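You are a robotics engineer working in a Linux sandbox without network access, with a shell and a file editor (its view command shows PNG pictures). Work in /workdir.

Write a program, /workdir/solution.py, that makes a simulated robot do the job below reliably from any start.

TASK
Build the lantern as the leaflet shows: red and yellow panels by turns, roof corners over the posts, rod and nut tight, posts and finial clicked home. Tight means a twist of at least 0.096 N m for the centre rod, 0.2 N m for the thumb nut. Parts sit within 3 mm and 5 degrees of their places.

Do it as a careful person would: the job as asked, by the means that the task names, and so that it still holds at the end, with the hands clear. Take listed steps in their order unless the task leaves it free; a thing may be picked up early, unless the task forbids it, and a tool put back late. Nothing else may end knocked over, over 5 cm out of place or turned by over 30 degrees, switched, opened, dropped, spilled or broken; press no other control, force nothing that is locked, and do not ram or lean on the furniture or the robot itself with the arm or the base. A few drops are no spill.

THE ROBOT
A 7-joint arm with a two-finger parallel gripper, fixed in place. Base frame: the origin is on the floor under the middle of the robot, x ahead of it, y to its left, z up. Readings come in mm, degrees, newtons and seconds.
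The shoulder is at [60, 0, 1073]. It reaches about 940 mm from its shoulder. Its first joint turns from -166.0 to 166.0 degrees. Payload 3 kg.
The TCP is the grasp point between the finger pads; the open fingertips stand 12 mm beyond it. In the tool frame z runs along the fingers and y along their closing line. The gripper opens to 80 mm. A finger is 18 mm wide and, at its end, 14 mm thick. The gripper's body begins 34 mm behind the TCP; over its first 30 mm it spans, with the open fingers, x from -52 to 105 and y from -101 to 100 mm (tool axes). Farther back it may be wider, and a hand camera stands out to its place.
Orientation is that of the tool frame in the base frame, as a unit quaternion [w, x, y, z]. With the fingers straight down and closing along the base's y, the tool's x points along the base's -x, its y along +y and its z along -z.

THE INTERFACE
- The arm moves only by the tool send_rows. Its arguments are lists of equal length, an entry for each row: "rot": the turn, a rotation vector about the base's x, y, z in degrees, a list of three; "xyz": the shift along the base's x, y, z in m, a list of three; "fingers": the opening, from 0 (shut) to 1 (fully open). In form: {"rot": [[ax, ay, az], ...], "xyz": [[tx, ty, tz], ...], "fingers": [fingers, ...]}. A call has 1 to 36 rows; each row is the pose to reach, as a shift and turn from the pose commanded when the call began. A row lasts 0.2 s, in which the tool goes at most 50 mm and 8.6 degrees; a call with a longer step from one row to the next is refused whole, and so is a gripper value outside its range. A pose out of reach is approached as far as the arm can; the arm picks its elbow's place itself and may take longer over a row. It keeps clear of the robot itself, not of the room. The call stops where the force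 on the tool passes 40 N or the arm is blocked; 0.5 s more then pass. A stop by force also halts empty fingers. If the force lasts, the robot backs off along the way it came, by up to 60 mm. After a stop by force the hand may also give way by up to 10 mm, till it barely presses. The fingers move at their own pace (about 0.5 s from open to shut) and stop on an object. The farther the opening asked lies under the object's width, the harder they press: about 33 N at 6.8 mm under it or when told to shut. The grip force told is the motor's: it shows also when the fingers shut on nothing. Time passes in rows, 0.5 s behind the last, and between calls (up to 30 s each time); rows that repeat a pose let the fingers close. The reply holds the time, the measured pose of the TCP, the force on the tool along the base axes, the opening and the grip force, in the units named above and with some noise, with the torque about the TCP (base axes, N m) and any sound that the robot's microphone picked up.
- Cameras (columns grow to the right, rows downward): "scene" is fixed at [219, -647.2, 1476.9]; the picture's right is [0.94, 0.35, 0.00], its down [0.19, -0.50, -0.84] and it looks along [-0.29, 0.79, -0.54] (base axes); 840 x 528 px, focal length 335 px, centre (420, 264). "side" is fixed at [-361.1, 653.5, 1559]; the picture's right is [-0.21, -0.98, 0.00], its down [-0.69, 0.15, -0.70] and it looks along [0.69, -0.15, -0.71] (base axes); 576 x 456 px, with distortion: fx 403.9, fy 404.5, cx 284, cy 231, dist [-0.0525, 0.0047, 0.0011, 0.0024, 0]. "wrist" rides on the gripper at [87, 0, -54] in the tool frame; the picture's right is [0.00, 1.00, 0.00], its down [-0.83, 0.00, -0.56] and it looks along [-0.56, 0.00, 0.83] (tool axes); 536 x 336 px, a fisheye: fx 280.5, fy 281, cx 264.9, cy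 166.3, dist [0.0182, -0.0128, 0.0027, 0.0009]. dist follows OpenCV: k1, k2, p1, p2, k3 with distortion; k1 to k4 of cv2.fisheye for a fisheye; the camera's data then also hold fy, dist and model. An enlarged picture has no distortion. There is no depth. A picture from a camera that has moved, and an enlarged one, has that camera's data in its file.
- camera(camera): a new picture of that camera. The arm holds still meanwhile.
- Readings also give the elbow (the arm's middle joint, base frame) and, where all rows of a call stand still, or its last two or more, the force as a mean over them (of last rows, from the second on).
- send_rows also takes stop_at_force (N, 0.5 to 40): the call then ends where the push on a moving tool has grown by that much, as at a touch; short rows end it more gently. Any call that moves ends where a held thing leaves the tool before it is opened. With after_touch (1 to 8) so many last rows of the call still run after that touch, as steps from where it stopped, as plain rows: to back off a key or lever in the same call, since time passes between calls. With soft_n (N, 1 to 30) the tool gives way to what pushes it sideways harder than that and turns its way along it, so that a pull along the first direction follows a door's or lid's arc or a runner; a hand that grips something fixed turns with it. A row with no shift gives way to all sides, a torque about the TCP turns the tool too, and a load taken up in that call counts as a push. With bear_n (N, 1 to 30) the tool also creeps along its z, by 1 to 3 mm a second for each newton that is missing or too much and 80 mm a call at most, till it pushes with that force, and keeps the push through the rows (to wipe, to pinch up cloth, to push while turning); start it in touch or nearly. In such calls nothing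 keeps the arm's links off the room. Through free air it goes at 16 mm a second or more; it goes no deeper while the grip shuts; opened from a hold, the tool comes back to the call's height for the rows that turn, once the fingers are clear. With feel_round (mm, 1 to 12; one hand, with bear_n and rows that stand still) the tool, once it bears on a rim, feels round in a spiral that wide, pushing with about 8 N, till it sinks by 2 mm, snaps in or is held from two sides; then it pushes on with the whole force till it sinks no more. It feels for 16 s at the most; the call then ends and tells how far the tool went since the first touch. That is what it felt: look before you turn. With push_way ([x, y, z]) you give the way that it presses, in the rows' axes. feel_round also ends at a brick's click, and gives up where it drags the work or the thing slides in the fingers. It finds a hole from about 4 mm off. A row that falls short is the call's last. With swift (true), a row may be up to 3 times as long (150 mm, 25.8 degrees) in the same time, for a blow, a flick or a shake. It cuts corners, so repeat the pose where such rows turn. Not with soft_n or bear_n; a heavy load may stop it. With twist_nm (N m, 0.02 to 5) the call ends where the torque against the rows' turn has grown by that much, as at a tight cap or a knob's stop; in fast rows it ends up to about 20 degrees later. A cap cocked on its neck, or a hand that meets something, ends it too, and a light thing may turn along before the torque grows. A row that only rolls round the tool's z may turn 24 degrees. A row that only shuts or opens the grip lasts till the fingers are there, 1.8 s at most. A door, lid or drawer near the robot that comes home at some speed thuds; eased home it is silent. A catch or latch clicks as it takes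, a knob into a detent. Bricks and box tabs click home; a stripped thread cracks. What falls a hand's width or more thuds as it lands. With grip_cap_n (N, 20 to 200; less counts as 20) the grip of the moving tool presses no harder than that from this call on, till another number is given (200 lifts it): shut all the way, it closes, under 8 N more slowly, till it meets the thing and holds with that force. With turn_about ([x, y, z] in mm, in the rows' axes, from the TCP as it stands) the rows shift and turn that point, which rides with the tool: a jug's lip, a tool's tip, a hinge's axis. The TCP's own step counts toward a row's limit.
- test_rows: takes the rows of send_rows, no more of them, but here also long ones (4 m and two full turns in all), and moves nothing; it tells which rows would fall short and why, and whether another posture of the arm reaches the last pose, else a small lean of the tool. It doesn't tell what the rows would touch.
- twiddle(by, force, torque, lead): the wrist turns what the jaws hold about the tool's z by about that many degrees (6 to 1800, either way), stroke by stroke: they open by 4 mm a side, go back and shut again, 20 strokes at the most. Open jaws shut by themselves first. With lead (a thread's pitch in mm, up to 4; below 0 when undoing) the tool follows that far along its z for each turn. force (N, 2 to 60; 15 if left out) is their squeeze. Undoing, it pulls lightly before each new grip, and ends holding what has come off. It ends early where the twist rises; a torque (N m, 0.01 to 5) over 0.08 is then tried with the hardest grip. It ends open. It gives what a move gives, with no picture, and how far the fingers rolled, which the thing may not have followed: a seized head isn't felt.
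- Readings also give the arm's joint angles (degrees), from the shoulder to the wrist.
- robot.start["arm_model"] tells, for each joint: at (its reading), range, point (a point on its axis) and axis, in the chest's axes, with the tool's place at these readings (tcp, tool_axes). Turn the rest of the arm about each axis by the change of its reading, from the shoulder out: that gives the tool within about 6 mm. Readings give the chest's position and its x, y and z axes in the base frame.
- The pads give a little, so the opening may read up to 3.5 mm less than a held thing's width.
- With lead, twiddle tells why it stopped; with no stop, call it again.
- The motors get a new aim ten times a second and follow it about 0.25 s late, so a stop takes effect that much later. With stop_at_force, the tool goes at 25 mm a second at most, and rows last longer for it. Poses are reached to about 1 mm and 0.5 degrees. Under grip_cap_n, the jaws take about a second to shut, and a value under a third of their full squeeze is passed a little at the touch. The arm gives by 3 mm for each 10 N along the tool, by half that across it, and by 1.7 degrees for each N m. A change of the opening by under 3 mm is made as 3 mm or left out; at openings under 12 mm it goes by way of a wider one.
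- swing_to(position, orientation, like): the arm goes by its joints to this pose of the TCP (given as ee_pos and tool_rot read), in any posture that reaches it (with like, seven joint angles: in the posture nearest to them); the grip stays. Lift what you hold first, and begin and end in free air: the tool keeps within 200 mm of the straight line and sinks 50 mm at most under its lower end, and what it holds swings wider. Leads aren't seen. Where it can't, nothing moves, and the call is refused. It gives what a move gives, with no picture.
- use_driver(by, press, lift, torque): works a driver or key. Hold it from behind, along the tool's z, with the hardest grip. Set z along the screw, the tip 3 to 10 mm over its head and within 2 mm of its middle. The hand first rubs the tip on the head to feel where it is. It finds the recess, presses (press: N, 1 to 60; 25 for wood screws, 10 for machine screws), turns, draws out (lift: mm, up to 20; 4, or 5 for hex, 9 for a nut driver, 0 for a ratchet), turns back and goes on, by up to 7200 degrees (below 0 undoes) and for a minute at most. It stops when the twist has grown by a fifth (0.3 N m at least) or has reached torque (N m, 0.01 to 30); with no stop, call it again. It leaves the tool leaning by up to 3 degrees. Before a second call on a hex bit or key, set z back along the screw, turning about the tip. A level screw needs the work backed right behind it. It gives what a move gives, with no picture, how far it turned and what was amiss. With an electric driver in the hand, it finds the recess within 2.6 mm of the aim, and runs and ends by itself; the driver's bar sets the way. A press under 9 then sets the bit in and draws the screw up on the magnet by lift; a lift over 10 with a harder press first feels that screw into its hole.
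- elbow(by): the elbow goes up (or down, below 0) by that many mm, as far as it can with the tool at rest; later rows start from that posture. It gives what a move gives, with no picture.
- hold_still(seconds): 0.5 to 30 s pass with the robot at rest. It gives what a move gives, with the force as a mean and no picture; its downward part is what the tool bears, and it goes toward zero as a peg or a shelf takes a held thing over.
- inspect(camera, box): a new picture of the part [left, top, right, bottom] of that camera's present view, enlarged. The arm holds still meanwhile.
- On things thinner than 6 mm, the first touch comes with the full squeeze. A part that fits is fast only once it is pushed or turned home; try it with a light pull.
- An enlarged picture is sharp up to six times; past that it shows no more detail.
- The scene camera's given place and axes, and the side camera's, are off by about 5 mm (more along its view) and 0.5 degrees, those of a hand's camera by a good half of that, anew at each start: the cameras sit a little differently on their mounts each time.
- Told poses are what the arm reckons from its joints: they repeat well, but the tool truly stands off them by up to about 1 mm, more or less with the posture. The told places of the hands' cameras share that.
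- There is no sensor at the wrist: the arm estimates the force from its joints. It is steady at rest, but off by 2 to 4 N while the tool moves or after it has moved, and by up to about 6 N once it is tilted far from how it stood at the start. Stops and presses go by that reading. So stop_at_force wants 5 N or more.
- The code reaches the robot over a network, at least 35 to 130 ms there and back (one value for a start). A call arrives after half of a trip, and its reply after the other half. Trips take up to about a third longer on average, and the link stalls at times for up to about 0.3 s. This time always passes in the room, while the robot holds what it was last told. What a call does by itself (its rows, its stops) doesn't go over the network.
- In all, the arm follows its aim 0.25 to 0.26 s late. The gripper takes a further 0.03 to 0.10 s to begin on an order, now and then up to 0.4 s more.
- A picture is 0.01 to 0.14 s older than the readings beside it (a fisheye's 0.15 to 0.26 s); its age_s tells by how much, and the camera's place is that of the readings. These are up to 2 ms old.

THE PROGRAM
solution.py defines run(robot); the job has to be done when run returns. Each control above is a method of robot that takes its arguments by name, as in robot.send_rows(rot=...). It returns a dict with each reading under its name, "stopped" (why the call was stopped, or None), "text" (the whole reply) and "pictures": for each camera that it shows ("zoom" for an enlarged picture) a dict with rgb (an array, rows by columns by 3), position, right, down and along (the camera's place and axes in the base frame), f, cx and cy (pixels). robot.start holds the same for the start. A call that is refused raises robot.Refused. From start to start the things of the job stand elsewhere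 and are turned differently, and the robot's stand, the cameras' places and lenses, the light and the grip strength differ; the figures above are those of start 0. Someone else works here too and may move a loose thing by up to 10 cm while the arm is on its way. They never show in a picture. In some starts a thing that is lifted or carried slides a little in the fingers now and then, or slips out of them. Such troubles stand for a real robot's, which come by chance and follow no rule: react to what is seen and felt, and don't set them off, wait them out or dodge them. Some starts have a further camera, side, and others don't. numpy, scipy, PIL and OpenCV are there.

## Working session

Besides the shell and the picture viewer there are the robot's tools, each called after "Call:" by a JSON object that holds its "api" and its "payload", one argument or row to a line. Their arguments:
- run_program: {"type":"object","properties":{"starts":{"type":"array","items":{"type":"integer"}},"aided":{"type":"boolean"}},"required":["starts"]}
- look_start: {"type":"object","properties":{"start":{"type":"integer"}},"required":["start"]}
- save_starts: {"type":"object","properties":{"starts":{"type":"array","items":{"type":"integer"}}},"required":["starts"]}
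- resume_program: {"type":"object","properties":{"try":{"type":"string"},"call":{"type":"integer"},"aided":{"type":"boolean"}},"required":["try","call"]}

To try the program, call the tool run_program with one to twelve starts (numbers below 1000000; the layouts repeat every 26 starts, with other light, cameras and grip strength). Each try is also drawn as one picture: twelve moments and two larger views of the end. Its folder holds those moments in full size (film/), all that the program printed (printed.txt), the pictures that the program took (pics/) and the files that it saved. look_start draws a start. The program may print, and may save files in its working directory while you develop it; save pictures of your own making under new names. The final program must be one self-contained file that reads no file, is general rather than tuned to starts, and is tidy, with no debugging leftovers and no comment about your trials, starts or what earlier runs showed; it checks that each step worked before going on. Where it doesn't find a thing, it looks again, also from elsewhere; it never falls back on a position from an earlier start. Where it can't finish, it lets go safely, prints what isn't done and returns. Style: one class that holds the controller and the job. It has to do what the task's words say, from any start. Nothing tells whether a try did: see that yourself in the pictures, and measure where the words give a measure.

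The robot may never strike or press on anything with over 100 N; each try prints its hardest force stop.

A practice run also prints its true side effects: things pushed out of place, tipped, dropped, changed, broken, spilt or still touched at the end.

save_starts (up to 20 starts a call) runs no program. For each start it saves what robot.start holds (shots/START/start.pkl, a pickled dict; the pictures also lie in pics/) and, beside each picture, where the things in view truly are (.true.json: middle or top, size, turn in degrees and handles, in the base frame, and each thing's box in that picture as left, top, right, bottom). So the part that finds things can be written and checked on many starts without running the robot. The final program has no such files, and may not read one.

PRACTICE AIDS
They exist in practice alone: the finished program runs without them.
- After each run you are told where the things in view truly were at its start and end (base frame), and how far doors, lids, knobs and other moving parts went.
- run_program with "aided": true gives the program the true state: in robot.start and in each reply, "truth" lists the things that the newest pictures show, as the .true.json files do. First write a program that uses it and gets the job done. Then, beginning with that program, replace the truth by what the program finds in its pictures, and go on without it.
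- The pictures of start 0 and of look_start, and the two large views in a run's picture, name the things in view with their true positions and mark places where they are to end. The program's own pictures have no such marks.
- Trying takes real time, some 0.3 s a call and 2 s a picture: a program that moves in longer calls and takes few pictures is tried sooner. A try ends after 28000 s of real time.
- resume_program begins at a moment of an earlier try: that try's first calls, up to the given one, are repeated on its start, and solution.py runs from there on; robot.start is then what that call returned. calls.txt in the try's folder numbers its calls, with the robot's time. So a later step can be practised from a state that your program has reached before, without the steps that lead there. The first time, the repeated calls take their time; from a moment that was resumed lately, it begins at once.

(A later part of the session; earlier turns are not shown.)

```bash
cd /workdir && cat src/a_geo.py src/b2_handling.py src/g_run.py
```

```text
"""Builds the six-sided lantern of the leaflet.

The wrist camera finds every part by its colour and measures it by fitting its outline.
Each part is then picked, measured again in the fingers, fitted, and checked in its place.
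Lengths are in mm and angles in degrees; a pose is a 4 x 4 matrix.
"""
from contextlib import suppress
from itertools import product
from types import SimpleNamespace

import cv2
import numpy as np
from numpy.linalg import inv, norm
from scipy.spatial.transform import Rotation

UP = np.array([0.0, 0.0, 1.0])


# ---------------------------------------------------------------- poses

def pose(at=(0, 0, 0), turn=(0, 0, 0)):
    """The pose at a place, turned by a rotation vector."""
    matrix = np.eye(4)
    matrix[:3, :3] = Rotation.from_rotvec(turn, degrees=True).as_matrix()
    matrix[:3, 3] = at
    return matrix


def turn_of(matrix):
    return Rotation.from_matrix(matrix[:3, :3]).as_rotvec(degrees=True)


def spin(angle):
    return pose(turn=(0, 0, angle))


def raised(matrix, height):
    return pose(height * UP) @ matrix


def moved(matrix, points):
    return np.asarray(points, float) @ matrix[:3, :3].T + matrix[:3, 3]


def unit(vector):
    return vector / (norm(vector, axis=-1, keepdims=True) + 1e-12)


def heading(angle):
    angle = np.radians(angle)
    return np.stack([np.cos(angle), np.sin(angle), np.zeros_like(angle)], -1)


def bearing(vector):
    return np.degrees(np.arctan2(vector[1], vector[0]))


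def tilt_of(matrix):
    return np.degrees(np.arccos(np.clip(matrix[2, 2], -1, 1)))


def apart(one, other):
    """The level distance between two poses."""
    return norm(one[:2, 3] - other[:2, 3])


def turned(matrix, point, turn):
    """The pose, turned about a point."""
    return pose(point, turn) @ pose(-point) @ matrix


def hand_pose(at, yaw=0, lean=0):
    """Fingers down, the camera looking along yaw; a lean above 0 lowers the camera's side."""
    return pose(at, (0, 0, yaw)) @ pose(turn=(0, 180 - lean, 0))


def grid(radius, step):
    """Level points that fill a circle round the origin."""
    points = np.stack(np.meshgrid(*[np.arange(-radius, radius + 1, step)] * 2, [0.0]), -1).reshape(-1, 3)
    return points[norm(points, axis=1) <= radius]


def ramp(value, low, high):
    return np.clip((value - low) / (high - low), 0, 1)


# ---------------------------------------------------------------- solids

def block(middle, size, turn=(0, 0, 0)):
    return pose(middle, turn), np.array(size) / 2, False


def drum(radius, low, high, at=(0, 0, 0)):
    return pose(at + UP * (low + high) / 2), np.array([radius, radius, (high - low) / 2]), True


def prism(radius, low, high):
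    """A six-sided prism with a corner on x."""
    size = (radius, radius * 3 ** 0.5, high - low)
    return [block(UP * (low + high) / 2, size, (0, 0, angle)) for angle in (0, 60, 120)]


def placed(matrix, solids):
    return [(matrix @ frame, half, is_round) for frame, half, is_round in solids]


def distances(points, solids):
    """How far each point lies outside the solids (below 0 inside)."""
    nearest = np.full(len(points), np.inf)
    for frame, half, is_round in solids:
        local = np.abs((points - frame[:3, 3]) @ frame[:3, :3])
        if is_round:
            over = np.stack([np.hypot(local[:, 0], local[:, 1]), local[:, 2]], 1) - half[1:]
        else:
            over = local - half
        gap = norm(np.maximum(over, 0), axis=1) + np.minimum(over.max(1), 0)
        nearest = np.minimum(nearest, gap)
    return nearest


def skin(solids, pitch):
    """Points spread over the faces of the solids."""
    points = []
    for frame, half, is_round in solids:
        steps = [np.linspace(-1, 1, int(2 * h / pitch) + 2) for h in half]
        mesh = np.stack(np.meshgrid(*steps), -1).reshape(-1, 3)
        mesh = mesh[np.abs(mesh).max(1) == 1]
        if is_round:
            mesh[:, :2] /= np.maximum(norm(mesh[:, :2], axis=1, keepdims=True), 1)
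        points.append(moved(frame, mesh * half))
    return np.vstack(points)


def hidden(eye, points, solids):
    """Which points lie behind the solids, seen from the eye."""
    covered = np.zeros(len(points), bool)
    for frame, half, is_round in solids:
        half = half - 0.3
        start = (points - frame[:3, 3]) @ frame[:3, :3]
        way = (eye - points) @ frame[:3, :3] + 1e-9
        ends = (-half - start) / way, (half - start) / way
        enter, leave = np.minimum(*ends).max(1), np.maximum(*ends).min(1)
        if is_round:
            speed = (way[:, :2] ** 2).sum(1)
            middle = -(start * way)[:, :2].sum(1) / speed
            miss = ((start + middle[:, None] * way)[:, :2] ** 2).sum(1)
            chord = np.sqrt(np.maximum(half[0] ** 2 - miss, 0) / speed)
            enter, leave = np.maximum(enter, middle - chord), np.minimum(leave, middle + chord)
        covered |= np.maximum(enter, 0) < np.minimum(leave, 1)
    return covered




def handling(width, grasps, hover=45, gates=(), pitch=(0, 0), guides=("base",), spare=14, lift=30, aside=0,
             racked=False, twist=0.0, clicks=False, topples=110, dip=0):
    """How a kind of part is taken and fitted.

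    width: between the fingers; spare: the opening beyond that; grasps: (cost, the tool's pose on the part);
    racked: whether a rack holds it; lift: to get it free; guides: the built parts that show its seat;
    aside: how far it has to be held out of their way; hover: above its seat, clear of them;
    gates: heights that it only gets below once it is in line; pitch: between tries at a gate, along
    and across the fingers; twist: the torque that makes it tight; clicks: whether it clicks home;
    topples: the greatest tilt at which it is looked for after a fall, 90 where both ends are alike;
    dip: how far the fingertips feel for the ground under it."""
    return SimpleNamespace(**locals())


def end_over_end(part):
    """The part's pose with its ends exchanged."""
    return turned(part.pose, moved(part.pose, part.model.middle), 180 * part.pose[:3, 0])


def axial_grasps(height, leans, back=0, cost=0.1):
    return [(cost * abs(lean), hand_pose(height * UP, 0, lean) @ pose(-back * UP)) for lean in leans]


def lying_grasps(heights, leans, thickness, yaw=0):
    """Grasps across a part that lies on the ground, with the fingertips just clear of that. The heights,
    and the leans from its axis, are given best first; the camera may be on either side."""
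    grasps = []
    for rank, lean in enumerate(leans):
        cosine, sine, _ = np.abs(heading(lean))
        back = 12 + (9 * cosine + 1 - thickness / 2) / sine
        grasps += [(rank + place, hand_pose(height * UP, yaw, side * lean) @ pose(-back * UP))
                   for place, height in enumerate(heights) for side in (1, -1)]
    return grasps


def tilted_rests(kind, tilt, roll=90):
    """The ways to put a kind of part down at the origin at a tilt, other than with its top along x."""
    model = SHAPES[kind]
    rest = pose(turn=(0, tilt, 0)) @ spin(roll) @ pose(-model.middle)
    return [pose(-moved(rest, model.skin)[:, 2].min() * UP, (0, 0, angle)) @ rest for angle in range(60, 301, 30)]


def regrasp(width, grasps, rests, then=None, dip=0):
    """A way to take a part, the poses in which to put it on the table, and the way to take it from there."""
    return SimpleNamespace(way=handling(width, grasps, spare=min(11, 80 - width), dip=dip), rests=rests, then=then)


def stand_up(kind, width, heights, thickness=None, yaw=0, dip=0):
    """Takes a fallen part high up and stands it on the table."""
    grasps = lying_grasps(heights, (64, 52, 76), thickness or width, yaw)
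    return regrasp(width, grasps, [spin(angle) for angle in ((0, 45, 135) if yaw else (0,))], HANDLING[kind], dip)


def lay_out(kind, width, heights, thickness=None, yaw=0, dip=0):
    """Takes a fallen part wherever there is room and lays it so that it can be stood up."""
    grasps = lying_grasps(heights, (90, 105, 75, 120, 60, 135), thickness or width, yaw)
    return regrasp(width, grasps, tilted_rests(kind, 90), STANDING[kind].way, dip)


def face_grasps(heights, leans):
    """Grasps of a panel by its faces, near a long edge."""
    return [(rank + place, hand_pose((-side * 18, 0, height), 0, side * lean))
            for rank, lean in enumerate(leans) for place, height in enumerate(heights) for side in (1, -1)]


PANEL_GRASPS = [(0.1 * abs(lean) + 2 * (height - 124), hand_pose((-np.sign(lean) * 13, 0, height), 0, lean))
                for lean in (-32, -24, 24, 32) for height in (124, 128)]
PANEL_HANDLING = handling(4, PANEL_GRASPS, 30, [15], (1.0, 0.8), racked=True, topples=90)
HANDLING = {
    "rod": handling(8, axial_grasps(180, (0, 6, 12), cost=0.5), 30, [9.8], (1.2, 1.0), lift=36, racked=True, twist=0.096),
    "lamp": handling(36, axial_grasps(65, (55, -64), 3), 212, [194, 103], (3, 3), spare=18, aside=170),
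    "post": handling(15, axial_grasps(122, (0, 10, 20, 30, 38, -10, -20, -30)), 35, [14.5], (1.5, 1.0),
                     spare=12, racked=True, clicks=True),
    "red panel": PANEL_HANDLING,
    "yellow panel": PANEL_HANDLING,
    "frame": handling(10.5, [(0, hand_pose((40, 0, 13)))], 96, [80, 6.5], (1.5, 1.5), ("post", "rod"), aside=170, topples=40),
    "roof": handling(30.5, [(0, hand_pose(46 * UP, yaw)) for yaw in (0, 30)], 86, [35.5, 13], (0.7, 0.7),
                     ("frame", "rod"), spare=18, aside=270, topples=40),
    "nut": handling(29, axial_grasps(13.5, (0,)), 44, [22], (0.7, 0.55), ("roof", "rod"), twist=0.2, topples=90),
    "finial": handling(23, axial_grasps(22, (0, 20, -20, 38, -38, 48, -48, 58, -58), 6), 30, [6], (0.7, 0.7),
                       ("roof", "rod", "nut"), clicks=True),
}
PANELS = ("red panel", "yellow panel")
STANDING = {
    "rod": stand_up("rod", 15.5, (80, 100, 60)),
    "lamp": stand_up("lamp", 36, (55,)),
    "post": stand_up("post", 15, (110, 90, 65)),
    "finial": stand_up("finial", 22.5, (22,)),
    **{kind: stand_up(kind, 56, (110, 90, 70), 4, 90, dip=5) for kind in PANELS},
}
EDGE_TO_FOOT = regrasp(4, face_grasps((115, 100), (70, 50)), [spin(angle) for angle in (0, 45, 135)], PANEL_HANDLING)
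RIM_TO_FACE = regrasp(29, axial_grasps(6.5, (55, 65, 45), 5), tilted_rests("nut", 30))
FACE_TO_RIM = regrasp(29, [(0, hand_pose(11.3 * UP, 0, 135) @ pose((9, 0, -12)))], tilted_rests("nut", 103), RIM_TO_FACE.way)
# What to do with a part that has fallen over, best first.
RESCUES = {
    "rod": [STANDING["rod"], lay_out("rod", 15.5, (80, 60, 100, 40, 20, 8)), lay_out("rod", 7.6, (128, 150, 185), 15.5)],
    "lamp": [STANDING["lamp"], lay_out("lamp", 36, (40, 55, 28, 66)),
             regrasp(74.5, [(0, pose((0, 10, 37.2), (-90, 0, 0)) @ hand_pose((0, 0, 0)))], tilted_rests("lamp", 90), STANDING["lamp"].way)],
    "post": [STANDING["post"], lay_out("post", 15, (70, 90, 50, 110, 30, 125, 12))],
    "nut": [RIM_TO_FACE],
    "finial": [STANDING["finial"], lay_out("finial", 22.5, (22,))],
    **{kind: [EDGE_TO_FOOT, STANDING[kind], lay_out(kind, 56, (66, 90, 42, 114, 18), 4, 90, dip=5),
              regrasp(4, face_grasps((66, 94, 38, 120, 12), (90, 65, 115, 40, 140)), tilted_rests(kind, 90, 0), EDGE_TO_FOOT.way)]
       for kind in PANELS},
}
# The shut fingers, to push with, just clear of the ground at the origin.
PUSHERS = [(0.03 * abs(lean), hand_pose((1.5 + 9 * abs(heading(lean)[1])) * UP, 0, lean) @ pose(-12 * UP)) for lean in (0, -18, -34)]

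# The leaflet's steps: each kind of part and its seats on the base.
GROOVE = pose((GROOVE_CIRCLE, 0, 16), (0, 0, 90))
STEPS = [
    ("rod", [pose(BASE_HEIGHT * UP)]),
    ("lamp", [pose(BASE_HEIGHT * UP)]),
    ("post", [pose(SOCKET_CIRCLE * heading(angle) + 16 * UP) for angle in CORNERS]),
    ("red panel", [spin(angle) @ GROOVE for angle in (30, 150, 270)]),
    ("yellow panel", [spin(angle) @ GROOVE for angle in (90, 210, 330)]),
    ("frame", [pose(150.4 * UP)]),
    ("roof", [pose(160.7 * UP)]),
    ("nut", [pose(208.7 * UP)]),
    ("finial", [pose(224.3 * UP)]),
]
ROOF_ALLOWANCE = 0.5  # The nut drags the roof round a little as it comes tight.
THREAD_LEAD = 1.25
THREAD_LENGTH = 7.5
NEAR_TRIES = np.vstack([(0, 0, 0), heading(np.array([0, 180, 60, 240, 120, 300])),
                        2 * heading(np.array([0, 180])), 1.8 * heading(np.array([30, 210, 150, 330, 90, 270])),
                        3 * heading(np.array([0, 180])), 2.7 * heading(np.array([20, 200, 160, 340, 60, 240, 120, 300]))])




def run(robot):
    builder = LanternBuilder(robot)
    try:
        builder.build()
        print("The lantern is built.")
    except (RuntimeError, robot.Refused) as trouble:
        print(f"Stopped, as {trouble}. Not fitted: {', '.join(builder.to_do)}.")
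```

```bash
cd /workdir && cat src/z_dev.py; cat mock.py; cat ed.py
```

```text
# ================= development only
import pickle,time,traceback,sys,builtins
np.set_printoptions(precision=2,suppress=True,linewidth=200)
LOGF=[None]
def log(*a):
    if LOGF[0] is None: LOGF[0]=open('log.txt','w')
    builtins.print(*a,file=LOGF[0],flush=True)
QUIET=[0]
def print(*a):
    log('!!',*a)
    if not QUIET[0]: builtins.print(*a)
def draw(v,items,others=()):
    im=np.ascontiguousarray(np.clip((v.image[:,:,::-1]/255.)**0.7*255,0,255).astype(np.uint8))
    for m,T in items:
        P=moved(T,outline(m,moved(inv(T),v.camera[:3,3]))[:,:3]); P=P[~hidden(v.camera[:3,3],P,[*placed(T,m.solids),*v.hand,*others])]
        for p in project(v,P):
            if np.all(np.abs(p)<5000): cv2.circle(im,tuple(int(a) for a in p*16),12,(0,255,0),-1,cv2.LINE_AA,4)
    return im
def p6(T): return '[%s | %s]'%(' '.join('%.1f'%a for a in T[:3,3]),' '.join('%.1f'%a for a in turn_of(T)))
class Counted:
    def __init__(s,r,n=0): s.r=r; s.n=n; s.start=r.start; s.Refused=r.Refused; s.spent={}; s.truth=r.start.get('truth'); s.known={}; s.quiet=set()
    def __getattr__(s,name):
        f=getattr(s.r,name)
        def g(**k):
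            s.n+=1; t=time.time(); o=f(**k); s.spent[name]=s.spent.get(name,0)+time.time()-t
            if o.get('truth'): s.truth=o['truth']
            odd=[l for l in o['text'].split('\n') if not l.startswith(('t:','joints allow','ee_pos','tool_rot','ft_force','torque','gripper_w','grip_f','joint an','elbow','chest','mean force','every row','stops so far','picture','The picture'))]
            if odd and name not in('camera','inspect'): log('   #%d %s %s: %s'%(s.n,name,{a:b for a,b in k.items() if a not in('rot','xyz','fingers')},' / '.join(odd)[:300]))
            if 'ee_pos' in o: s.trace.write('%d %s t%.1f %s w%.1f g%.0f F%s J%s %s\n'%(s.n,name,o['t'],o['ee_pos'],o['gripper_width'],o['grip_force'],o['ft_force'],[round(a) for a in o['joint angles']],{a:b for a,b in k.items() if a not in('rot','xyz','fingers')} or '')); s.trace.flush()
            return o
        return g
NAMES={'roof':'lantern roof','base':'lantern base','lantern':'lantern base'}
class Dev(LanternBuilder):
    def __init__(s,robot,state=None):
        s.k=0; s.t0=time.time(); s.step=0; s.skip=0
        if state is None: LanternBuilder.__init__(s,Counted(robot))
        else:
            d=pickle.load(open('/workdir/runs/%s/%s.pkl'%state,'rb')); s.__dict__.update(d); s.robot=Counted(robot,d['calls']); s.reply=robot.start
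            for t in s.things: t.model=SHAPES[t.kind]
            if 'to_do' not in d: s.step-=1
            s.clicked=False; s.no_thread=False; s.to_do=[k for k,S in STEPS for _ in S]; s.origin=d.get('origin'); s.joints=robot.start['joint angles']; s.way=d.get('way'); s.troubles=0; s.dice=np.random.default_rng(0); s.roof_grip=d.get('roof_grip')
            if 'spots' not in d: s.spots=[pose(s.base.pose[:3,3],(0,0,s.ahead()))@pose((-150,y,0)) for y in (0,-45,45,-90,90)]
        s.robot.trace=open('trace.txt','w')
    def save(s,name):
        d={k:v for k,v in s.__dict__.items() if k not in('robot','reply','t0')}; d['calls']=s.robot.n
        w=d['wide_view']; d['wide_view']=SimpleNamespace(**{**vars(w),'image':np.zeros(w.image.shape[:2]+(1,),np.uint8),'edges':None})
        pickle.dump(d,open(name+'.pkl','wb')); log('== saved',name,'call',s.robot.n,'real %.0f s'%(time.time()-s.t0),'sim',s.reply.get('t'),{k:round(v) for k,v in s.robot.spent.items()})
    def true(s,kind,T,model):
        key=NAMES.get(kind,kind); c=moved(T,(0,0,23) if key=='lantern base' else model.middle)
        L=sorted([t for t in (s.robot.truth or []) if key in t['name']],key=lambda t:norm(np.array(t['centre'])-c))
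        return 'true-fit %s tilt %d/%.1f yaw %d'%((np.array(L[0]['centre'])-c).round(1),L[0]['tilt'],tilt_of(T),L[0]['yaw']) if L else ''
    def view_of(s,picture):
        v=LanternBuilder.view_of(s,picture); v.n=s.robot.n; return v
    def look_at(s,*a,**k):
        v=LanternBuilder.look_at(s,*a,**k)
        if s.robot.truth: open('truth.txt','a').write('%d %s\n'%(s.robot.n,[(t['name'],t['centre'],t['yaw'],t['tilt']) for t in s.robot.truth]))
        return v
    batch=None
    def fit(s,views,thing,start,spread,parts=(),**o):
        f=LanternBuilder.fit(s,views,thing,start,spread,parts,**o); rec=(views,SimpleNamespace(**{**vars(thing),'pose':start}),thing is s.held,spread,o,f,s.solids(thing,*parts)+(placed(s.tool@s.hold,s.held.model.solids) if s.held and s.held is not thing else []))
        if s.batch is None: s.record(*rec)
        else: s.batch.append(rec)
        return f
    def record(s,views,thing,held,spread,o,f,oth,extra=''):
        s.k+=1; A=o.get('about',pose(thing.pose[:3,3])); d=inv(A)@f.pose@inv(thing.pose)@A
        log(' fit%d #%d %s%s q=%.2f seen %.2f'%(s.k,s.robot.n,thing.kind,' held' if held else '',f.support,f.seen),'d',p6(d),extra,s.true(thing.kind,f.pose,thing.model))
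        im=draw(views[0],[(thing.model,f.pose)],oth); cv2.putText(im,'%d %s %.2f'%(s.k,thing.kind,f.support),(4,30),0,0.5,(0,255,255),1); cv2.imwrite('fit%03d.jpg'%s.k,im)
        pickle.dump(dict(views=[SimpleNamespace(**{**v.__dict__,'image':None,'edges':None}) for v in views],kind=thing.kind,model=thing.model if thing.kind=='lantern' else None,pose=thing.pose,spread=spread,o=o,others=oth,result=f.pose),open('fit%03d.pkl'%s.k,'wb'))
    def measure_hold(s):
        s.batch=[]; old=s.hold
        try: LanternBuilder.measure_hold(s)
        finally:
            B,s.batch=s.batch,None
            if B:
                f=next((b[5] for b in B if s.held and b[5].pose is s.held.pose),max((b[5] for b in B),key=lambda f:f.support))
                s.record(*B[0][:5],f,B[0][6],'foot %s first %.2f'%((s.hold-old)[:3,3].round(1),B[0][5].support))
    def settle(s,part,views,start):
        s.batch=[]; r=LanternBuilder.settle(s,part,views,start); B,s.batch=s.batch,None
        k=next((i for i,b in enumerate(B) if b[5] is r),0); s.record(*B[k],'settle %d of %s'%(k,' '.join('%.2f'%b[5].support for b in B))); return r
    def measure_lantern(s,way,spread,reach=0,**k):
        old,s.batch=s.batch,[]
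        try: return LanternBuilder.measure_lantern(s,way,spread,reach,**k)
        finally:
            B,s.batch=s.batch,old
            if B: s.record(*max(B,key=lambda b:b[5].support*ramp(b[5].seen,0,0.2)),'WIDE' if reach else '')
    def roof_turn(s):
        s.batch=[]; r=None
        try: r=LanternBuilder.roof_turn(s); return r
        finally:
            B,s.batch=s.batch,None; y={t['name']:t['yaw'] for t in s.robot.truth or []}
            if B: s.record(*max(B,key=lambda b:b[5].support))
            log(' ROOF TURN',r and round(r,1),'true',(y['lantern roof']-y['lantern base']+30)%60-30 if 'lantern roof' in y and 'lantern base' in y else None)
    drop=0
    def pass_through(s,waypoints):
        if s.drop and s.held:
            s.drop-=1; P=[step for a,b in zip([s.aim,*waypoints],waypoints) for step in s.path(a,b)]
            n=min(len(P)-1,1+int(np.random.default_rng(s.robot.n).uniform(0.1,1.0)*len(P))); s.send(P[:n]); s.opening=s.way.width+14; s.send(P[n-1:n+2]+[P[min(n+1,len(P)-1)]]*6)
            log('!! DEV DROP'); log(' from',p6(s.tool@s.hold)); s.lose()
        LanternBuilder.pass_through(s,waypoints)
    quick=False
    def unwind(s):
        if s.quick and s.troubles>3: raise KeyError('enough')
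        j=s.joints; LanternBuilder.unwind(s); log(' joints',[round(a) for a in j],*(['UNWOUND',[round(a) for a in s.joints]] if s.joints is not j else []))
    def put_down(s,where):
        LanternBuilder.put_down(s,where); log(' put down #%d'%s.robot.n,p6(where),s.posture(s.aim).round())
    def search(s,kind,views,*a,**k):
        t=time.process_time(); b=LanternBuilder.search(s,kind,views,*a,**k); s.k+=1
        log(' search%d'%s.k,'#%d'%s.robot.n,kind,'%.2f'%b.score,p6(b.pose) if b.pose is not None else None,s.true(kind,b.pose,b.model) if b.pose is not None else '','%.1fs'%(time.process_time()-t))
        cv2.imwrite('fit%03d.jpg'%s.k,draw(views[-1],[(b.model,b.pose)] if b.pose is not None else []))
        pickle.dump(dict(views=[SimpleNamespace(**{**v.__dict__,'image':None,'edges':None}) for v in views],kind=kind,result=b.pose,others=s.solids()),open('fit%03d.pkl'%s.k,'wb'))
        return b
    def plan(s,part,way,goals):
        t=time.process_time(); n=s.robot.n; r=LanternBuilder.plan(s,part,way,goals); P=r and part.pose@r[0]@r[1]
        log(' plan',part.kind,'H' if way is HANDLING[part.kind] else ([r.way is way for r in RESCUES[part.kind]]+[True]).index(True),*(['pick',s.posture(P).round(),'%.0f'%s.stretch(P)] if r else ['NONE']),'tests',s.robot.n-n,'%.1fs'%(time.process_time()-t)); return r
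    def present(s,*a):
        r=LanternBuilder.present(s,*a); H=s.home(r); log(' put',s.posture(H).round(),'%.0f'%s.stretch(H)); return r
    def press_home(s,part):
        log('!! PRESS',*s.lows); s.lows=[]; LanternBuilder.press_home(s,part)
    def pick(s,*a):
        s.current=a[0]; r=LanternBuilder.pick(s,*a); log(' picked #%d w %.1f g %.0f'%(s.robot.n,s.width,s.reply['grip_force']))
        if s.drop_low:
            s.drop=s.drop_low=0; g=np.random.default_rng(s.robot.n); T=pose(g.normal(0,2,3)*(1,1,0)+(0,0,4))@turned(s.aim,s.aim[:3,3],g.normal(0,2.5,3)); s.move(T); s.grip(s.way.width+10)
            log('!! DEV DROP LOW'); s.lose()
        return r
    drop_low=0
    def nudge(s,part):
        p=part.pose; log('!! NUDGE',part.kind); LanternBuilder.nudge(s,part); log(' nudged #%d'%s.robot.n,(part.pose-p)[:3,3].round(),s.posture(s.aim).round())
    def turn_over(s,part):
        log('!! TURN OVER'); LanternBuilder.turn_over(s,part)
    def lower(s,home,height,*a,**k):
        h=LanternBuilder.lower(s,home,height,*a,**k); s.lows.append('%.1f>%.1f'%(height,h)); return h
    lows=[]
    def enter(s,home,gate,tries):
        s.lows=[]; n=s.robot.n
        try: h=LanternBuilder.enter(s,home,gate,tries); log(' entered #%d gate %s at'%(s.robot.n,gate),((h-home)[:3,3]@np.array([np.cross(UP,unit(home[:3,1]*(1,1,0))),unit(home[:3,1]*(1,1,0))]).T).round(1),'calls',s.robot.n-n,*[l for l in s.lows[1:] if l.startswith('%.1f>'%(gate-2.7))]); return h
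        except RuntimeError: log(' not entered',gate,*s.lows); raise
        finally: s.lows=[]
    def confirm(s,part,*a):
        log(' lows',*s.lows); s.lows=[]; return LanternBuilder.confirm(s,part,*a)
    def fill(s,kind,seat):
        if any(t.kind==kind and t.seat is not None and apart(t.seat,seat)<5 for t in s.things): return
        s.save('step%02d'%(s.step+1)); s.step+=1; log('--- step',s.step,kind,'at',p6(seat)); LanternBuilder.fill(s,kind,seat)
    def find_base(s):
        if s.base is None: LanternBuilder.find_base(s)
    def calibrate(s):
        LanternBuilder.calibrate(s); log('mount',p6(s.mount))
    def survey(s,kinds):
        if len(s.things)==1 or kinds is not LEAST_SCORE: LanternBuilder.survey(s,kinds); log('cast',s.cast,len(s.things))
def devrun(robot,state=None,job=None):
    b=Dev(robot,state)
    try: (job or LanternBuilder.build)(b); print('DONE')
    except Exception: print(traceback.format_exc()[-500:])
    b.save('end'); builtins.print('step',b.step,'real %.0f s'%(time.time()-b.t0),'sim',b.reply.get('t'))
def ld(f):
    import glob,os
    d=pickle.load(open(f,'rb'))
    D=os.path.dirname(f); C=[int(l.split()[0]) for l in open(D+'/calls.txt') if l.split()[-1] in('camera','inspect')]
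    P=sorted(glob.glob(D+'/pics/*.png'),key=lambda p:int(os.path.basename(p).split('_')[0])); M=dict(zip(C[::-1],P[::-1]))
    for v in d['views']:
        g=[M[v.n]]; v.file=g[0]; v.image=cv2.GaussianBlur(cv2.imread(g[0])[:,:,::-1].astype(np.float32),(0,0),0.8); v.edges=edge_field(v.image)
    d['model']=d.get('model') or SHAPES[d['kind']]
    return d
def refit(f,**k):
    d={**ld(f),**k}; t=time.time(); r=fit_outline(d['views'],d['model'],d['pose'],d['spread'],others=d['others'],**d['o']); return d,r

def drops(b):
    b.find_base(); b.survey(LEAST_SCORE); b.spots+=[pose(r.pose[:3,3],(0,0,b.ahead())) for r in b.loose("roof")]; b.quick=True; QUIET[0]=1
    rng=np.random.default_rng(int(b.base.pose[0,3]*10)); fails=0
    for kind,seats in STEPS:
        for seat in sorted(seats,key=lambda seat:-apart(b.base.pose@seat,pose(b.shoulder))):
            b.drop=int(rng.random()<(0.55 if kind=='post' or kind in PANELS else 0.9)); b.drop_low=b.drop and rng.random()<0.4
            if kind=='nut' and rng.random()<0.75: b.no_thread=True; b.drop=b.drop_low=0
            try: b.fill(kind,seat)
            except (RuntimeError,KeyError) as e:
                print('GAVE UP',kind,e)
                part=min(b.loose(kind),key=lambda t:apart(t.pose,pose(b.shoulder)),default=None)
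                if kind in('rod','frame','roof','nut'): return
                if getattr(b,'current',None) is not None and b.current.seat is None: b.current.kind='junk'
import sys,pickle,time,traceback
from lantern import *
import lantern as LN
from lay import truth
np.set_printoptions(precision=1,suppress=True,linewidth=200)
class Robot:
    class Refused(Exception): pass
    def __init__(s,k):
        s.start=pickle.load(open(f'shots/{k}/start.pkl','rb')); s.T=hand_pose(s.start['ee_pos']); w,x,y,z=s.start['tool_rot']; s.T[:3,:3]=Rotation.from_quat([x,y,z,w]).as_matrix(); s.w=80; s.rows=0; s.calls=0; s.b=None; s.worst={}; s.tw=0
    def out(s,**k):
        x,y,z,w=Rotation.from_matrix(s.T[:3,:3]).as_quat(); s.calls+=1
        return dict(**{'joint angles':[0]*7},ee_pos=s.T[:3,3].copy(),tool_rot=[w,x,y,z],gripper_width=s.w,stopped=None,text='',**k)
    def send_rows(s,rot,xyz,fingers,**k):
        assert len(rot)<=36; T0=s.T.copy(); b=s.b
        for r,x in list(zip(rot,xyz))[:6 if k.get('stop_at_force')==33 else 99]:
            T=pose(turn=r)@T0; T[:3,3]=T0[:3,3]+1000*np.array(x)
            assert norm((T-s.T)[:3,3])<=50 and norm(turn_of(T@inv(s.T)))<=8.6,(norm((T-s.T)[:3,3]),norm(turn_of(T@inv(s.T))))
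            s.T=T; s.rows+=1
            p=b.posture(T); rad=norm((T[:3,3]-b.shoulder)[:2])
            for key,val in (('stretch',b.stretch(T)),('-rad',-norm((moved(T,-207*UP)-b.shoulder)[:2])),('yaw',p[2]),('-yaw',-p[2])):
                if val>s.worst.get(key,(-1e9,))[0]: s.worst[key]=(round(val),b.now)
            if b.table and s.rows%2:
                c=b.clearance(moved(T,ARM_SKIN),b.solids(),b.table+8)
                if -c>s.worst.get('-room',(-1e9,))[0]: s.worst['-room']=(round(-c),b.now,[f.name for f in traceback.extract_stack()][3:-1],p.round())
        s.w=max(fingers[-1]*80,b.way.width-.5 if b.way else 0)
        return s.out(heard='snap' if k.get('stop_at_force')==33 else None)
    def test_rows(s,**k): return 'x'
    def twiddle(s,by,**k):
        r=s.out(**{'fingers rolled':20}); r['stopped']='the twist'; return r
class B(LanternBuilder):
    now='start'
    def look(s): return SimpleNamespace(tool=s.tool,camera=s.tool@LENS)
    def look_at(s,points,margin=8):
        w=SimpleNamespace(**{**vars(s.wide_view),'camera':s.tool@LENS}); sh=within(w,project(w,points)).mean()
        if sh<s.seen.get(s.now,1): s.seen[s.now]=round(float(sh),2)
        return s.look()
    def fit(s,views,thing,start,spread,parts=(),**o): return SimpleNamespace(pose=start,support=0.9,seen=1,mount=np.eye(4))
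    def search(s,kind,v,r,p,sp,part): return SimpleNamespace(pose=part.pose,score=1)
    def settle(s,part,views,start): return SimpleNamespace(pose=start,support=1)
    def roof_turn(s):
        LanternBuilder.roof_turn(s); s.n=getattr(s,'n',0)+1; return 4 if s.n in(1,3) else 0
    def stances(s,*a,**k):
        if k.get('slack')==2: s.notes.append('SLACK '+s.now)
        return LanternBuilder.stances(s,*a,**k)
    def fill(s,kind,seat):
        s.now=kind; LanternBuilder.fill(s,kind,seat)
    def lower(s,home,height,*a,**k): return max(LanternBuilder.lower(s,home,height,*a,**k),7 if s.way.twist else 0)
    def present(s,*a):
        r=LanternBuilder.present(s,*a)
        if s.now in('finial','lamp','rod'): s.notes.append('%s %s'%(s.now,s.posture(s.home(r)).round()))
        return r
    def find_base(s):
        T=truth(s.k); s.table=740.
        def add(kind,P): s.things.append(SimpleNamespace(kind=kind,model=SHAPES[kind],pose=P,seat=None)); return s.things[-1]
        g=lambda n:[t for t in T if n in t['name']]
        P=lambda t,z:pose(t['centre'][:2]+[z],(0,0,t['yaw']))
        s.base=add('base',P(g('base')[0],740)); s.base.seat=np.eye(4); s.spots=[pose(s.base.pose[:3,3],(0,0,s.ahead()))@pose((-150,y,0)) for y in (0,-45,45,-90,90)]
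        for kind,n,z in (('rod','rod',748),('lamp','lamp',748),('frame','frame',755),('roof','lantern roof',748),('nut','nut',748)): add(kind,P(g(n)[0],z))
        s.racks+=placed(s.loose('rod')[0].pose,SHAPES['rod'].rack)
        for row,n in (('post row','post'),('panel row','panel')):
            L=sorted(g(n),key=lambda t:norm(np.array(t['centre'][:2])-s.loose('rod')[0].pose[:2,3])); C=np.array([t['centre'] for t in L],float); a=bearing(C[-1]-C[0])-90
            if n=='post': C=C[0]+np.arange(6)[:,None]*50*unit(C[-1]-C[0]); L=[dict(centre=list(c)) for c in C]
            if len(L)<6: raise SystemExit('short row %d'%len(L))
            R=pose([*C.mean(0)[:2],748],(0,0,a)); s.racks+=placed(R,SHAPES[row].rack)
            for t in L: add('post' if n=='post' else t['name'],pose(t['centre'][:2]+[748],(0,0,a)))
        t=g('finial')[0]; add('finial',pose(t['centre'],(0,0,t['yaw']))@pose(turn=(0,t['tilt'],0))@pose(-16.5*UP))
        s.lift=s.things[-1]
    def survey(s,kinds): pass
for k in map(int,sys.argv[1:]) if __name__=='__main__' else []:
    t=time.time(); r=Robot(k); b=B(r); b.k=k; r.b=b; b.seen={}; b.notes=[]
    try: b.build()
    except SystemExit as e: print(k,e); continue
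    except Exception: print(traceback.format_exc()[-500:])
    print(k,r.worst,{a:v for a,v in b.seen.items() if v<0.6},*[n for n in dict.fromkeys(b.notes) if 'SLACK' in n],'%.0fs'%(time.time()-t),flush=True)
def sub(f,a,b,n=1):
    s=open(f).read(); assert s.count(a)>=1,(f,a); assert n==0 or s.count(a)==n,(f,a,s.count(a)); open(f,'w').write(s.replace(a,b))
def between(f,a,b,new):
    s=open(f).read(); i=s.index(a); j=s.index(b,i) if b else len(s); open(f,'w').write(s[:i]+new+s[j:])
A='src/a_geo.py'; J='src/e_job.py'; F='src/f_steps.py'; H='src/b2_handling.py'; D='src/d_class.py'; S='src/b_shapes.py'; C='src/c_sight.py'; Z='src/z_dev.py'
```

```bash
cd /workdir && ls runs | tail -20 && grep -n "twiddle\|ROOF TURN\|!!" runs/043_start67/log.txt | tail -50 | cut -c1-260
```

```text
041_start37
041_start50
041_start51
041_start52
042_start53
042_start54
042_start55
042_start56
042_start57
042_start58
042_start59
042_start60
042_start61
042_start62
042_start63
042_start64
043_start65
043_start66
043_start67
043_start68
229:== saved step07 call 388 real 1694 s sim 1113.9 {'send_rows': 668, 'camera': 12, 'inspect': 84, 'test_rows': 198, 'swing_to': 7, 'twiddle': 216}
236:!! DEV DROP
238:!! Trying again, as the post slipped out of the fingers.
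284:== saved step08 call 488 real 2049 s sim 1384.5 {'send_rows': 833, 'camera': 12, 'inspect': 103, 'test_rows': 245, 'swing_to': 8, 'twiddle': 216}
299:== saved step09 call 519 real 2134 s sim 1445.5 {'send_rows': 887, 'camera': 12, 'inspect': 110, 'test_rows': 253, 'swing_to': 8, 'twiddle': 216}
312:== saved step10 call 552 real 2215 s sim 1496.5 {'send_rows': 957, 'camera': 12, 'inspect': 115, 'test_rows': 256, 'swing_to': 8, 'twiddle': 216}
325:== saved step11 call 581 real 2289 s sim 1543.5 {'send_rows': 1020, 'camera': 12, 'inspect': 120, 'test_rows': 259, 'swing_to': 8, 'twiddle': 216}
331:!! DEV DROP LOW
332:!! Trying again, as the red panel slipped out of the fingers.
393:== saved step12 call 709 real 2993 s sim 1998.2 {'send_rows': 1331, 'camera': 15, 'inspect': 149, 'test_rows': 317, 'swing_to': 8, 'twiddle': 216}
398:!! Trying again, as the yellow panel is not where it was.
414:== saved step13 call 753 real 3139 s sim 2106.0 {'send_rows': 1410, 'camera': 15, 'inspect': 157, 'test_rows': 337, 'swing_to': 12, 'twiddle': 216}
421:!! DEV DROP
423:!! Trying again, as the yellow panel slipped out of the fingers.
459:== saved step14 call 837 real 3505 s sim 2350.0 {'send_rows': 1599, 'camera': 16, 'inspect': 173, 'test_rows': 374, 'swing_to': 12, 'twiddle': 216}
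472:== saved step15 call 867 real 3604 s sim 2403.5 {'send_rows': 1671, 'camera': 16, 'inspect': 179, 'test_rows': 383, 'swing_to': 12, 'twiddle': 216}
488:== saved step16 call 905 real 3693 s sim 2468.2 {'send_rows': 1742, 'camera': 19, 'inspect': 182, 'test_rows': 388, 'swing_to': 12, 'twiddle': 216}
497:!! DEV DROP LOW
498:!! Trying again, as the roof slipped out of the fingers.
515: ROOF TURN -0.3 true 0.0
518:== saved step17 call 973 real 3902 s sim 2591.8 {'send_rows': 1893, 'camera': 22, 'inspect': 190, 'test_rows': 406, 'swing_to': 14, 'twiddle': 216}
521:!! TURN OVER
549:!! Trying again, as the nut finds no thread.
557:!! Trying again, as the nut finds no thread.
565:!! Trying again, as the nut finds no thread.
569:!! TURN OVER
603: ROOF TURN -0.2 true 0.0
604:   #1161 twiddle {'by': 1800, 'force': 30, 'torque': 0.07, 'lead': 1.25}: fingers rolled: 950.0 / strokes: 6
605:   #1164 twiddle {'by': 1800, 'force': 30, 'torque': 0.07, 'lead': 1.25}: fingers rolled: 751.0 / strokes: 7
606:   #1167 twiddle {'by': 1800, 'force': 30, 'torque': 0.07, 'lead': 1.25}: fingers rolled: 190.0 / strokes: 4 / stopped: the twist at the wrist rose to the torque asked for
607:   #1169 twiddle {'by': 150, 'force': 30, 'torque': 0.30000000000000004, 'lead': 1.25}: fingers rolled: 63.0 / strokes: 3 / stopped: the twist at the wrist rose to the torque asked for
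608:   #1171 twiddle {'by': 150, 'force': 30, 'torque': 0.30000000000000004, 'lead': 1.25}: fingers rolled: 1.0 / strokes: 2 / stopped: the twist at the wrist rose to the torque asked for
613: ROOF TURN -4.4 true -4.0
614:   #1180 twiddle {'by': -150, 'force': 30, 'torque': 0.6, 'lead': 1.25}: stopped: the force on the tool passed its limit at 40 N (the readings are from after the stop); the commanded pose is now the measured one / fingers rolled: -41.0 / strokes: 1
615:!! Trying again, as the roof has turned with the nut.
620: ROOF TURN -4.9 true -5.0
623: ROOF TURN -4.8 true -5.0
626: ROOF TURN -4.7 true -5.0
629: ROOF TURN -4.7 true -5.0
632: ROOF TURN -4.7 true -5.0
633:!! Trying again, as the roof does not stay square.
638: ROOF TURN -4.7 true -5.0
641: ROOF TURN -4.7 true -5.0
644: ROOF TURN -4.8 true -5.0
647: ROOF TURN -4.8 true -4.0
650: ROOF TURN -4.7 true -4.0
651:!! Trying again, as the roof does not stay square.
653:!! GAVE UP nut 'enough'
654:!! DONE
655:== saved end call 1282 real 5464 s sim 3454.3 {'send_rows': 2620, 'camera': 22, 'inspect': 242, 'test_rows': 474, 'swing_to': 17, 'twiddle': 708}
```

```bash
cd /workdir && for r in runs/042_start*; do echo $r $(grep "ROOF TURN" $r/log.txt | awk '{print $3}' | tr '\n' ' '); done; cat sm2; cat lg
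```

```text
runs/042_start53
runs/042_start54 0.3 -1.8 0.7 0.8
runs/042_start55 -0.1 -0.1 2.6
runs/042_start56 -0.5 -0.2 -0.4
runs/042_start57 0.7 0.7 -0.5
runs/042_start58 -6.9 0.3 0.2 -1.2
runs/042_start59 0.3 0.3 0.2
runs/042_start60 -0.3 -0.4 -2.1
runs/042_start61 0.1 0.1 0.0 0.8 0.7
runs/042_start62 -0.1 -0.1 -0.2
runs/042_start63 -0.3 -0.2 -0.4
runs/042_start64 -0.3 -0.3 -0.4
#!/usr/bin/env python3
import sys,re,glob
for d in sorted(sum([glob.glob('runs/%s*'%a) for a in sys.argv[1:]],[])):
    steps=[]
    for l in open(d+'/log.txt'):
        l=l.rstrip()
        if l.startswith('--- step'): w=l.split(); steps.append(['%s%s'%(w[2],w[3][:3])])
        elif not steps: continue
        elif l.startswith('!! DEV DROP'): steps[-1].append('LOW' if 'LOW' in l else 'DROP')
        elif l.startswith('!!'):
            t=l[3:].replace('Trying again, as the ','')
            if 'slipped' in t and steps[-1][-1] in('LOW','DROP'): continue
            steps[-1].append('<'+re.sub(r'(red |yellow )?panel |post |rod |lamp |nut |finial |roof |frame ','',t)[:34]+'>')
        elif l.startswith(' plan') and 'NONE' not in l: steps[-1].append(re.search(r' (H|\d) pick',l).group(1))
        elif 'left the tool' in l: steps[-1].append('SLIP')
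        elif 'passed its limit' in l: steps[-1].append('FORCE'+l.split()[0])
        elif 'short' in l and 'test_rows' not in l: steps[-1].append('SHORT'+l.split()[0])
    print(d[5:]); [print('  ',*s) for s in steps if s[1:]!=['H']]
#!/bin/bash
# lg RUN step [step2]
awk -v a=$2 -v b=${3:-$2} '/^--- step/{n=$3} n>=a && n<=b' runs/$1/log.txt | grep -v ": stops so far: [0-9]*, the hardest at [0-9]* N$" | grep -v "^== saved" | sed 's/ -0\.0/ 0/g; s/ 0\.0/ 0/g; s/\[-\?0\.0 /[0 /g; s/  */ /g' | cut -c1-${W:-190}
```

```bash
cd /workdir && ./sm2 043; W=220 ./lg 043_start65 12 | head -70
```

```text
043_start65
   1rod H LOW 1 <NUDGE rod> 0 SLIP <slipped out of the fingers.> 0 H
   2lam H LOW H
   3pos H SLIP <slipped out of the fingers.> H
   5pos H DROP 0 H
   6pos H DROP 1 0 H
   8pos H <is not where it was.> H
   11red H DROP H <is badly held.> <Letting go here, as the is badly h> 1 H
   12yel H DROP <was not found.> <was not found.> <was not found.> <GAVE UP 'enough'>
   13yel H <met something.> <met something.> <met something.> <was not found.> 1 H <slipped out of the fingers.> 1 H <met something.> <met something.> <met something.> <GAVE UP 'enough'>
   14yel H <met something.>
   15fra H DROP H
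   16roo H DROP H
   17nut <TURN OVER> 1 SLIP <slipped out of the fingers.> 0 H
   18fin H LOW H <DONE>
043_start66
   1rod H DROP 1 SLIP <slipped out of the fingers.> 0 SLIP <slipped out of the fingers.> SHORT#183 0 H
   2lam H LOW H
   4pos H DROP H
   8pos H LOW 1 0 H
   9red H DROP 1 1 SHORT#672 <arm did not get through.> SHORT#674 SHORT#675 1 SHORT#692 <arm did not get through.> SHORT#693 <Letting go here, as the arm did no> 1 SLIP <slipped out of the fingers.> <GAVE UP 'enough'>
   10red H <is not where it was.> H
   13yel H DROP <was not found.> <was not found.> <was not found.> <GAVE UP 'enough'>
   15fra H LOW H SLIP <slipped out of the fingers.> H
   16roo H LOW H
   17nut <TURN OVER> 1 0 H <finds no thread.> <does not get down to its thread.> <does not get tight.> <does not get tight.> <does not get tight.> <does not get tight.> <GAVE UP 'enough'> <DONE>
043_start67
   1rod H LOW 2 0 H
   2lam H LOW H
   4pos H DROP H
   6pos H LOW <NUDGE post> <arm finds no way to take the post.> <NUDGE post> <arm finds no way to take the post.> <NUDGE post> <arm finds no way to take the post.> <GAVE UP 'enough'>
   7pos H DROP 1 0 H
   11red H LOW 1 1 H
   12yel H <is not where it was.> H
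   13yel H DROP 1 H
   16roo H LOW H
   17nut <TURN OVER> 1 0 H <finds no thread.> <finds no thread.> <finds no thread.> <TURN OVER> 1 0 H FORCE#1180 <has turned with the nut.> <does not stay square.> <does not stay square.> <GAVE UP 'enough'> <DONE>
043_start68
   1rod H LOW 0 H
   2lam H LOW H
   6pos H DROP 1 0 H
   16roo H DROP H
   17nut <TURN OVER> 1 0 H <finds no thread.> <finds no thread.> <does not get down to its thread.> <TURN OVER> 1 <is not where it was.> H <finds no thread.> <does not get tight.> <does not get tight.> <GAVE UP 'enough'> <DONE>
--- step 12 yellow panel at [0 67.5 16.0 | 0 0 180.0]
 joints [-47, -26, 110, 139, 20, 17, 35] UNWOUND [55, -32, 1, 136, 0, 70, 0]
 plan yellow panel H pick [-4. 24. 9.] 677 tests 1 0.1s
 fit183 #1041 yellow panel q=0.63 seen 0.52 d [0.1 -0.1 0.1 | -0.2 -0.4 0.8] true-fit [-3.4 4.2 1.3] tilt 4/0.4 yaw -141
 picked #1045 w 4.0 g 36
 #1047 send_rows {}: heard: thud
!! DEV DROP
 from [335.7 490.6 1002.1 | 4.4 -8.4 60.8]
!! Trying again, as the yellow panel slipped out of the fingers.
 joints [55, 9, 6, 89, -1, 97, 0]
 search184 #1053 yellow panel 0.20 [330.8 484.0 748.3 | -0.6 0.5 113.4] true-fit [ 56.4 9.3 -19.3] tilt 90/0.6 yaw 106 0.3s
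 search185 #1055 yellow panel 0.13 [331.6 492.7 739.5 | 1.1 -0.9 106.6] true-fit [ 55.1 2.7 -10.5] tilt 90/1.2 yaw 106 1.1s
 search186 #1055 yellow panel 0.12 [361.6 480.7 902.3 | 16.8 -32.8 2.0] true-fit [ 60.3 31.9 -160.1] tilt 90/36.8 yaw 106 21.6s
 search187 #1061 yellow panel 0.17 [410.9 503.2 740.0 | 0.1 -0.1 75.3] true-fit [-23.8 -9. -11. ] tilt 90/0.1 yaw 106 3.5s
 search188 #1061 yellow panel 0.26 [455.0 540.1 685.2 | 27.5 16.1 -116.7] true-fit [-53.6 -20.4 50.7] tilt 90/26.5 yaw 106 20.2s
 search189 #1065 yellow panel 0.10 [434.8 497.2 747.4 | 1.0 0 33.4] true-fit [-48.1 -2.1 -18.4] tilt 90/0.9 yaw 106 0.3s
 search190 #1067 yellow panel 0.12 [424.3 506.1 739.8 | -0.6 -0.2 55.7] true-fit [-36.9 -12.5 -10.8] tilt 90/0.6 yaw 106 1.0s
 search191 #1067 yellow panel 0.25 [430.3 529.7 726.5 | 20.3 -18.4 47.5] true-fit [-34.2 -7.6 9.5] tilt 90/26.6 yaw 106 20.9s
 search192 #1067 yellow panel 0.17 [410.9 503.2 740.0 | 0.1 -0.1 75.3] true-fit [-23.8 -9. -11. ] tilt 90/0.1 yaw 106 2.8s
 search193 #1067 yellow panel 0.31 [449.5 510.3 797.2 | 48.5 -77.2 -25.0] true-fit [ 0.9 2.1 -2. ] tilt 90/90.2 yaw 106 21.5s
 search194 #1071 yellow panel 0.16 [398.2 498.1 747.9 | 0.2 0.4 94.3] true-fit [-11.6 -4.2 -18.9] tilt 90/0.4 yaw 106 0.3s
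 search195 #1073 yellow panel 0.15 [396.7 498.2 738.8 | 0 0 99.3] true-fit [-9.7 -4.2 -9.8] tilt 90/0.0 yaw 106 1.3s
 search196 #1073 yellow panel 0.17 [433.6 495.3 924.7 | 26.3 -76.6 -5.8] true-fit [ 16.3 16. -140.1] tilt 90/80.9 yaw 106 21.1s
 search197 #1079 yellow panel 0.13 [414.0 503.2 747.9 | -0.1 0.2 76.2] true-fit [-27.1 -9.4 -18.9] tilt 90/0.2 yaw 106 8.6s
 search198 #1079 yellow panel 0.32 [571.5 321.7 940.0 | 89.7 10.2 -153.0] true-fit [ 153.7 -31.8 -157.9] tilt 0/61.1 yaw -142 22.1s
 search199 #1083 yellow panel 00 None 0.1s
 search200 #1085 yellow panel 00 None 0.2s
 search201 #1085 yellow panel 00 None 3.5s
 search202 #1085 yellow panel 0.13 [414.0 503.2 747.9 | -0.1 0.2 76.2] true-fit [-27.1 -9.4 -18.9] tilt 90/0.2 yaw 106 8.4s
 search203 #1085 yellow panel 0.33 [606.2 323.6 949.9 | 96.8 -19.2 -118.3] true-fit [ 125.8 -35.5 -150.5] tilt 0/77.2 yaw -142 23.0s
 search204 #1089 yellow panel 00 None 0.1s
 search205 #1091 yellow panel 00 None 0.2s
 search206 #1091 yellow panel 03 [527.5 368.9 981.2 | 57.6 64.3 -19.5] true-fit [ 101.8 -33.7 -172. ] tilt 0/85.8 yaw -142 7.4s
 search207 #1101 yellow panel 0.23 [408.7 499.8 747.6 | -0.1 0.1 64.5] true-fit [-21.8 -6. -18.6] tilt 90/0.2 yaw 106 17.0s
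 search208 #1101 yellow panel 0.33 [845.3 477.5 834.6 | 46.0 -22.3 -41.2] true-fit [-139.8 -161.7 -63.1] tilt 0/49.9 yaw -142 32.6s
 search209 #1105 yellow panel 00 None 0.1s
 search210 #1107 yellow panel 01 [833.2 453.8 748.0 | 0.1 0.8 64.4] true-fit [-166. -172.1 -0. ] tilt 0/0.7 yaw -142 0.5s
 search211 #1107 yellow panel 0.17 [869.6 462.6 876.9 | 58.9 25.1 -127.9] true-fit [-164.9 -145.6 -105.1] tilt 0/50.2 yaw -142 19.6s
 search212 #1107 yellow panel 0.23 [408.7 499.8 747.6 | -0.1 0.1 64.5] true-fit [-21.8 -6. -18.6] tilt 90/0.2 yaw 106 16.6s
 search213 #1107 yellow panel 0.34 [906.7 512.9 754.5 | 51.9 -23.2 -44.8] true-fit [-198.1 -194.9 21.9] tilt 0/55.3 yaw -142 32.7s
 search214 #1111 yellow panel 08 [872.8 474.8 747.2 | 0.7 -0.1 26.0] true-fit [-204.9 -191.9 0.8] tilt 0/0.7 yaw -142 0.2s
 search215 #1113 yellow panel 09 [892.3 482.4 748.5 | 0.6 0.6 43.5] true-fit [-225.1 -200. -0.5] tilt 0/0.8 yaw -142 1.1s
 search216 #1113 yellow panel 0.26 [919.0 537.5 771.7 | 71.7 27.0 -108.9] true-fit [-211.9 -211.1 13.1] tilt 0/63.7 yaw -142 19.7s
 fit217 #1113 yellow panel q=0.38 seen 0.75 d [0.5 1.3 0.1 | 1.2 0.1 -1.0] settle 1 of 0.32 0.38 0.26 0.29 0.23 0.23 0.24 0.35 0.34 0.36 0.34 0.30 0.23 0.30 0.29 0.27 0.24 0.25 0.23 0.25 0.23 0.28 0.26 0.25 0.28 0.23 0.2
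!! Trying again, as the yellow panel was not found.
 joints [19, 49, 14, 69, -7, 39, -10]
 search218 #1119 yellow panel 09 [338.6 490.0 747.8 | 0.7 1.5 125.2] true-fit [ 47.2 3. -18.8] tilt 90/1.4 yaw 106 0.3s
 search219 #1121 yellow panel 07 [323.3 478.6 747.9 | -0.2 -0.1 136.6] true-fit [ 63.9 15.5 -18.9] tilt 90/0.2 yaw 106 1.0s
 search220 #1121 yellow panel 0.24 [341.6 509.8 724.3 | 16.5 10.7 -1.5] true-fit [33.6 2.9 8.6] tilt 90/19.6 yaw 106 19.8s
 search221 #1127 yellow panel 0.16 [343.2 485.8 739.7 | -0.3 -0.5 92.6] true-fit [ 44.4 8.4 -10.7] tilt 90/0.5 yaw 106 3.3s
 search222 #1127 yellow panel 0.18 [343.9 478.8 762.6 | -2.8 1.8 84.1] true-fit [ 43.7 11.8 -33.5] tilt 90/3.0 yaw 106 19.9s
 search223 #1133 yellow panel 0.14 [407.9 503.1 747.8 | 0.2 0.6 74.7] true-fit [-21.6 -9.3 -18.8] tilt 90/0.6 yaw 106 8.0s
 search224 #1133 yellow panel 0.23 [581.1 301.3 934.2 | 74.3 -17.8 -74.4] true-fit [ 138.7 14.9 -142.7] tilt 0/70.1 yaw -142 22.0s
 search225 #1137 yellow panel 00 None 0.1s
 search226 #1139 yellow panel 00 None 0.2s
 search227 #1139 yellow panel 05 [609.2 295.3 980.8 | 92.0 -5.1 -91.8] true-fit [ 114.9 19.4 -178.4] tilt 0/79.9 yaw -142 7.7s
 search228 #1139 yellow panel 0.14 [407.9 503.1 747.8 | 0.2 0.6 74.7] true-fit [-21.6 -9.3 -18.8] tilt 90/0.6 yaw 106 8.7s
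 search229 #1139 yellow panel 0.24 [622.8 280.2 916.2 | 53.6 -47.0 -81.8] true-fit [ 104.7 4.3 -130.6] tilt 0/64.5 yaw -142 22.4s
 search230 #1143 yellow panel 00 None 0.1s
 search231 #1145 yellow panel 00 None 0.2s
 search232 #1145 yellow panel 03 [643.0 257.8 976.4 | -103.1 9.3 129.0] true-fit [ 87.2 8.1 -177.5] tilt 0/76.7 yaw -142 7.6s
 search233 #1155 yellow panel 0.24 [404.1 501.9 739.8 | -0.2 1.1 79.7] true-fit [-17.9 -8.7 -10.8] tilt 90/1.0 yaw 106 17.9s
 search234 #1155 yellow panel 0.32 [917.1 515.5 750.2 | 47.8 -22.0 -43.2] true-fit [-210.8 -199. 22.5] tilt 0/51.3 yaw -142 35.8s
 search235 #1159 yellow panel 0.10 [892.2 478.6 747.9 | 0.4 0.3 49.6] true-fit [-224.7 -196.3 0.1] tilt 0/0.4 yaw -142 0.4s
 search236 #1162 yellow panel 08 [886.5 488.5 749.0 | -1.2 0.2 20.5] true-fit [-218.4 -207.9 -0.9] tilt 0/1.2 yaw -142 1.7s
 search237 #1162 yellow panel 0.14 [931.8 531.7 786.9 | 84.6 11.2 -91.4] true-fit [-217.2 -206.3 9.5] tilt 0/74.5 yaw -142 26.2s
 search238 #1162 yellow panel 0.27 [406.5 502.3 739.9 | -0.2 0.7 84.5] true-fit [-19.9 -9. -10.8] tilt 90/0.7 yaw 106 20.7s
 search239 #1162 yellow panel 0.35 [850.2 480.5 804.1 | 33.4 -31.4 -15.7] true-fit [-145.3 -169.1 -36.2] tilt 0/45.7 yaw -142 43.7s
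 search240 #1166 yellow panel 00 None 0.1s
 search241 #1168 yellow panel 02 [830.4 466.2 748.0 | -0.3 0.2 59.8] true-fit [-162.3 -184.6 -0. ] tilt 0/0.4 yaw -142 0.6s
```

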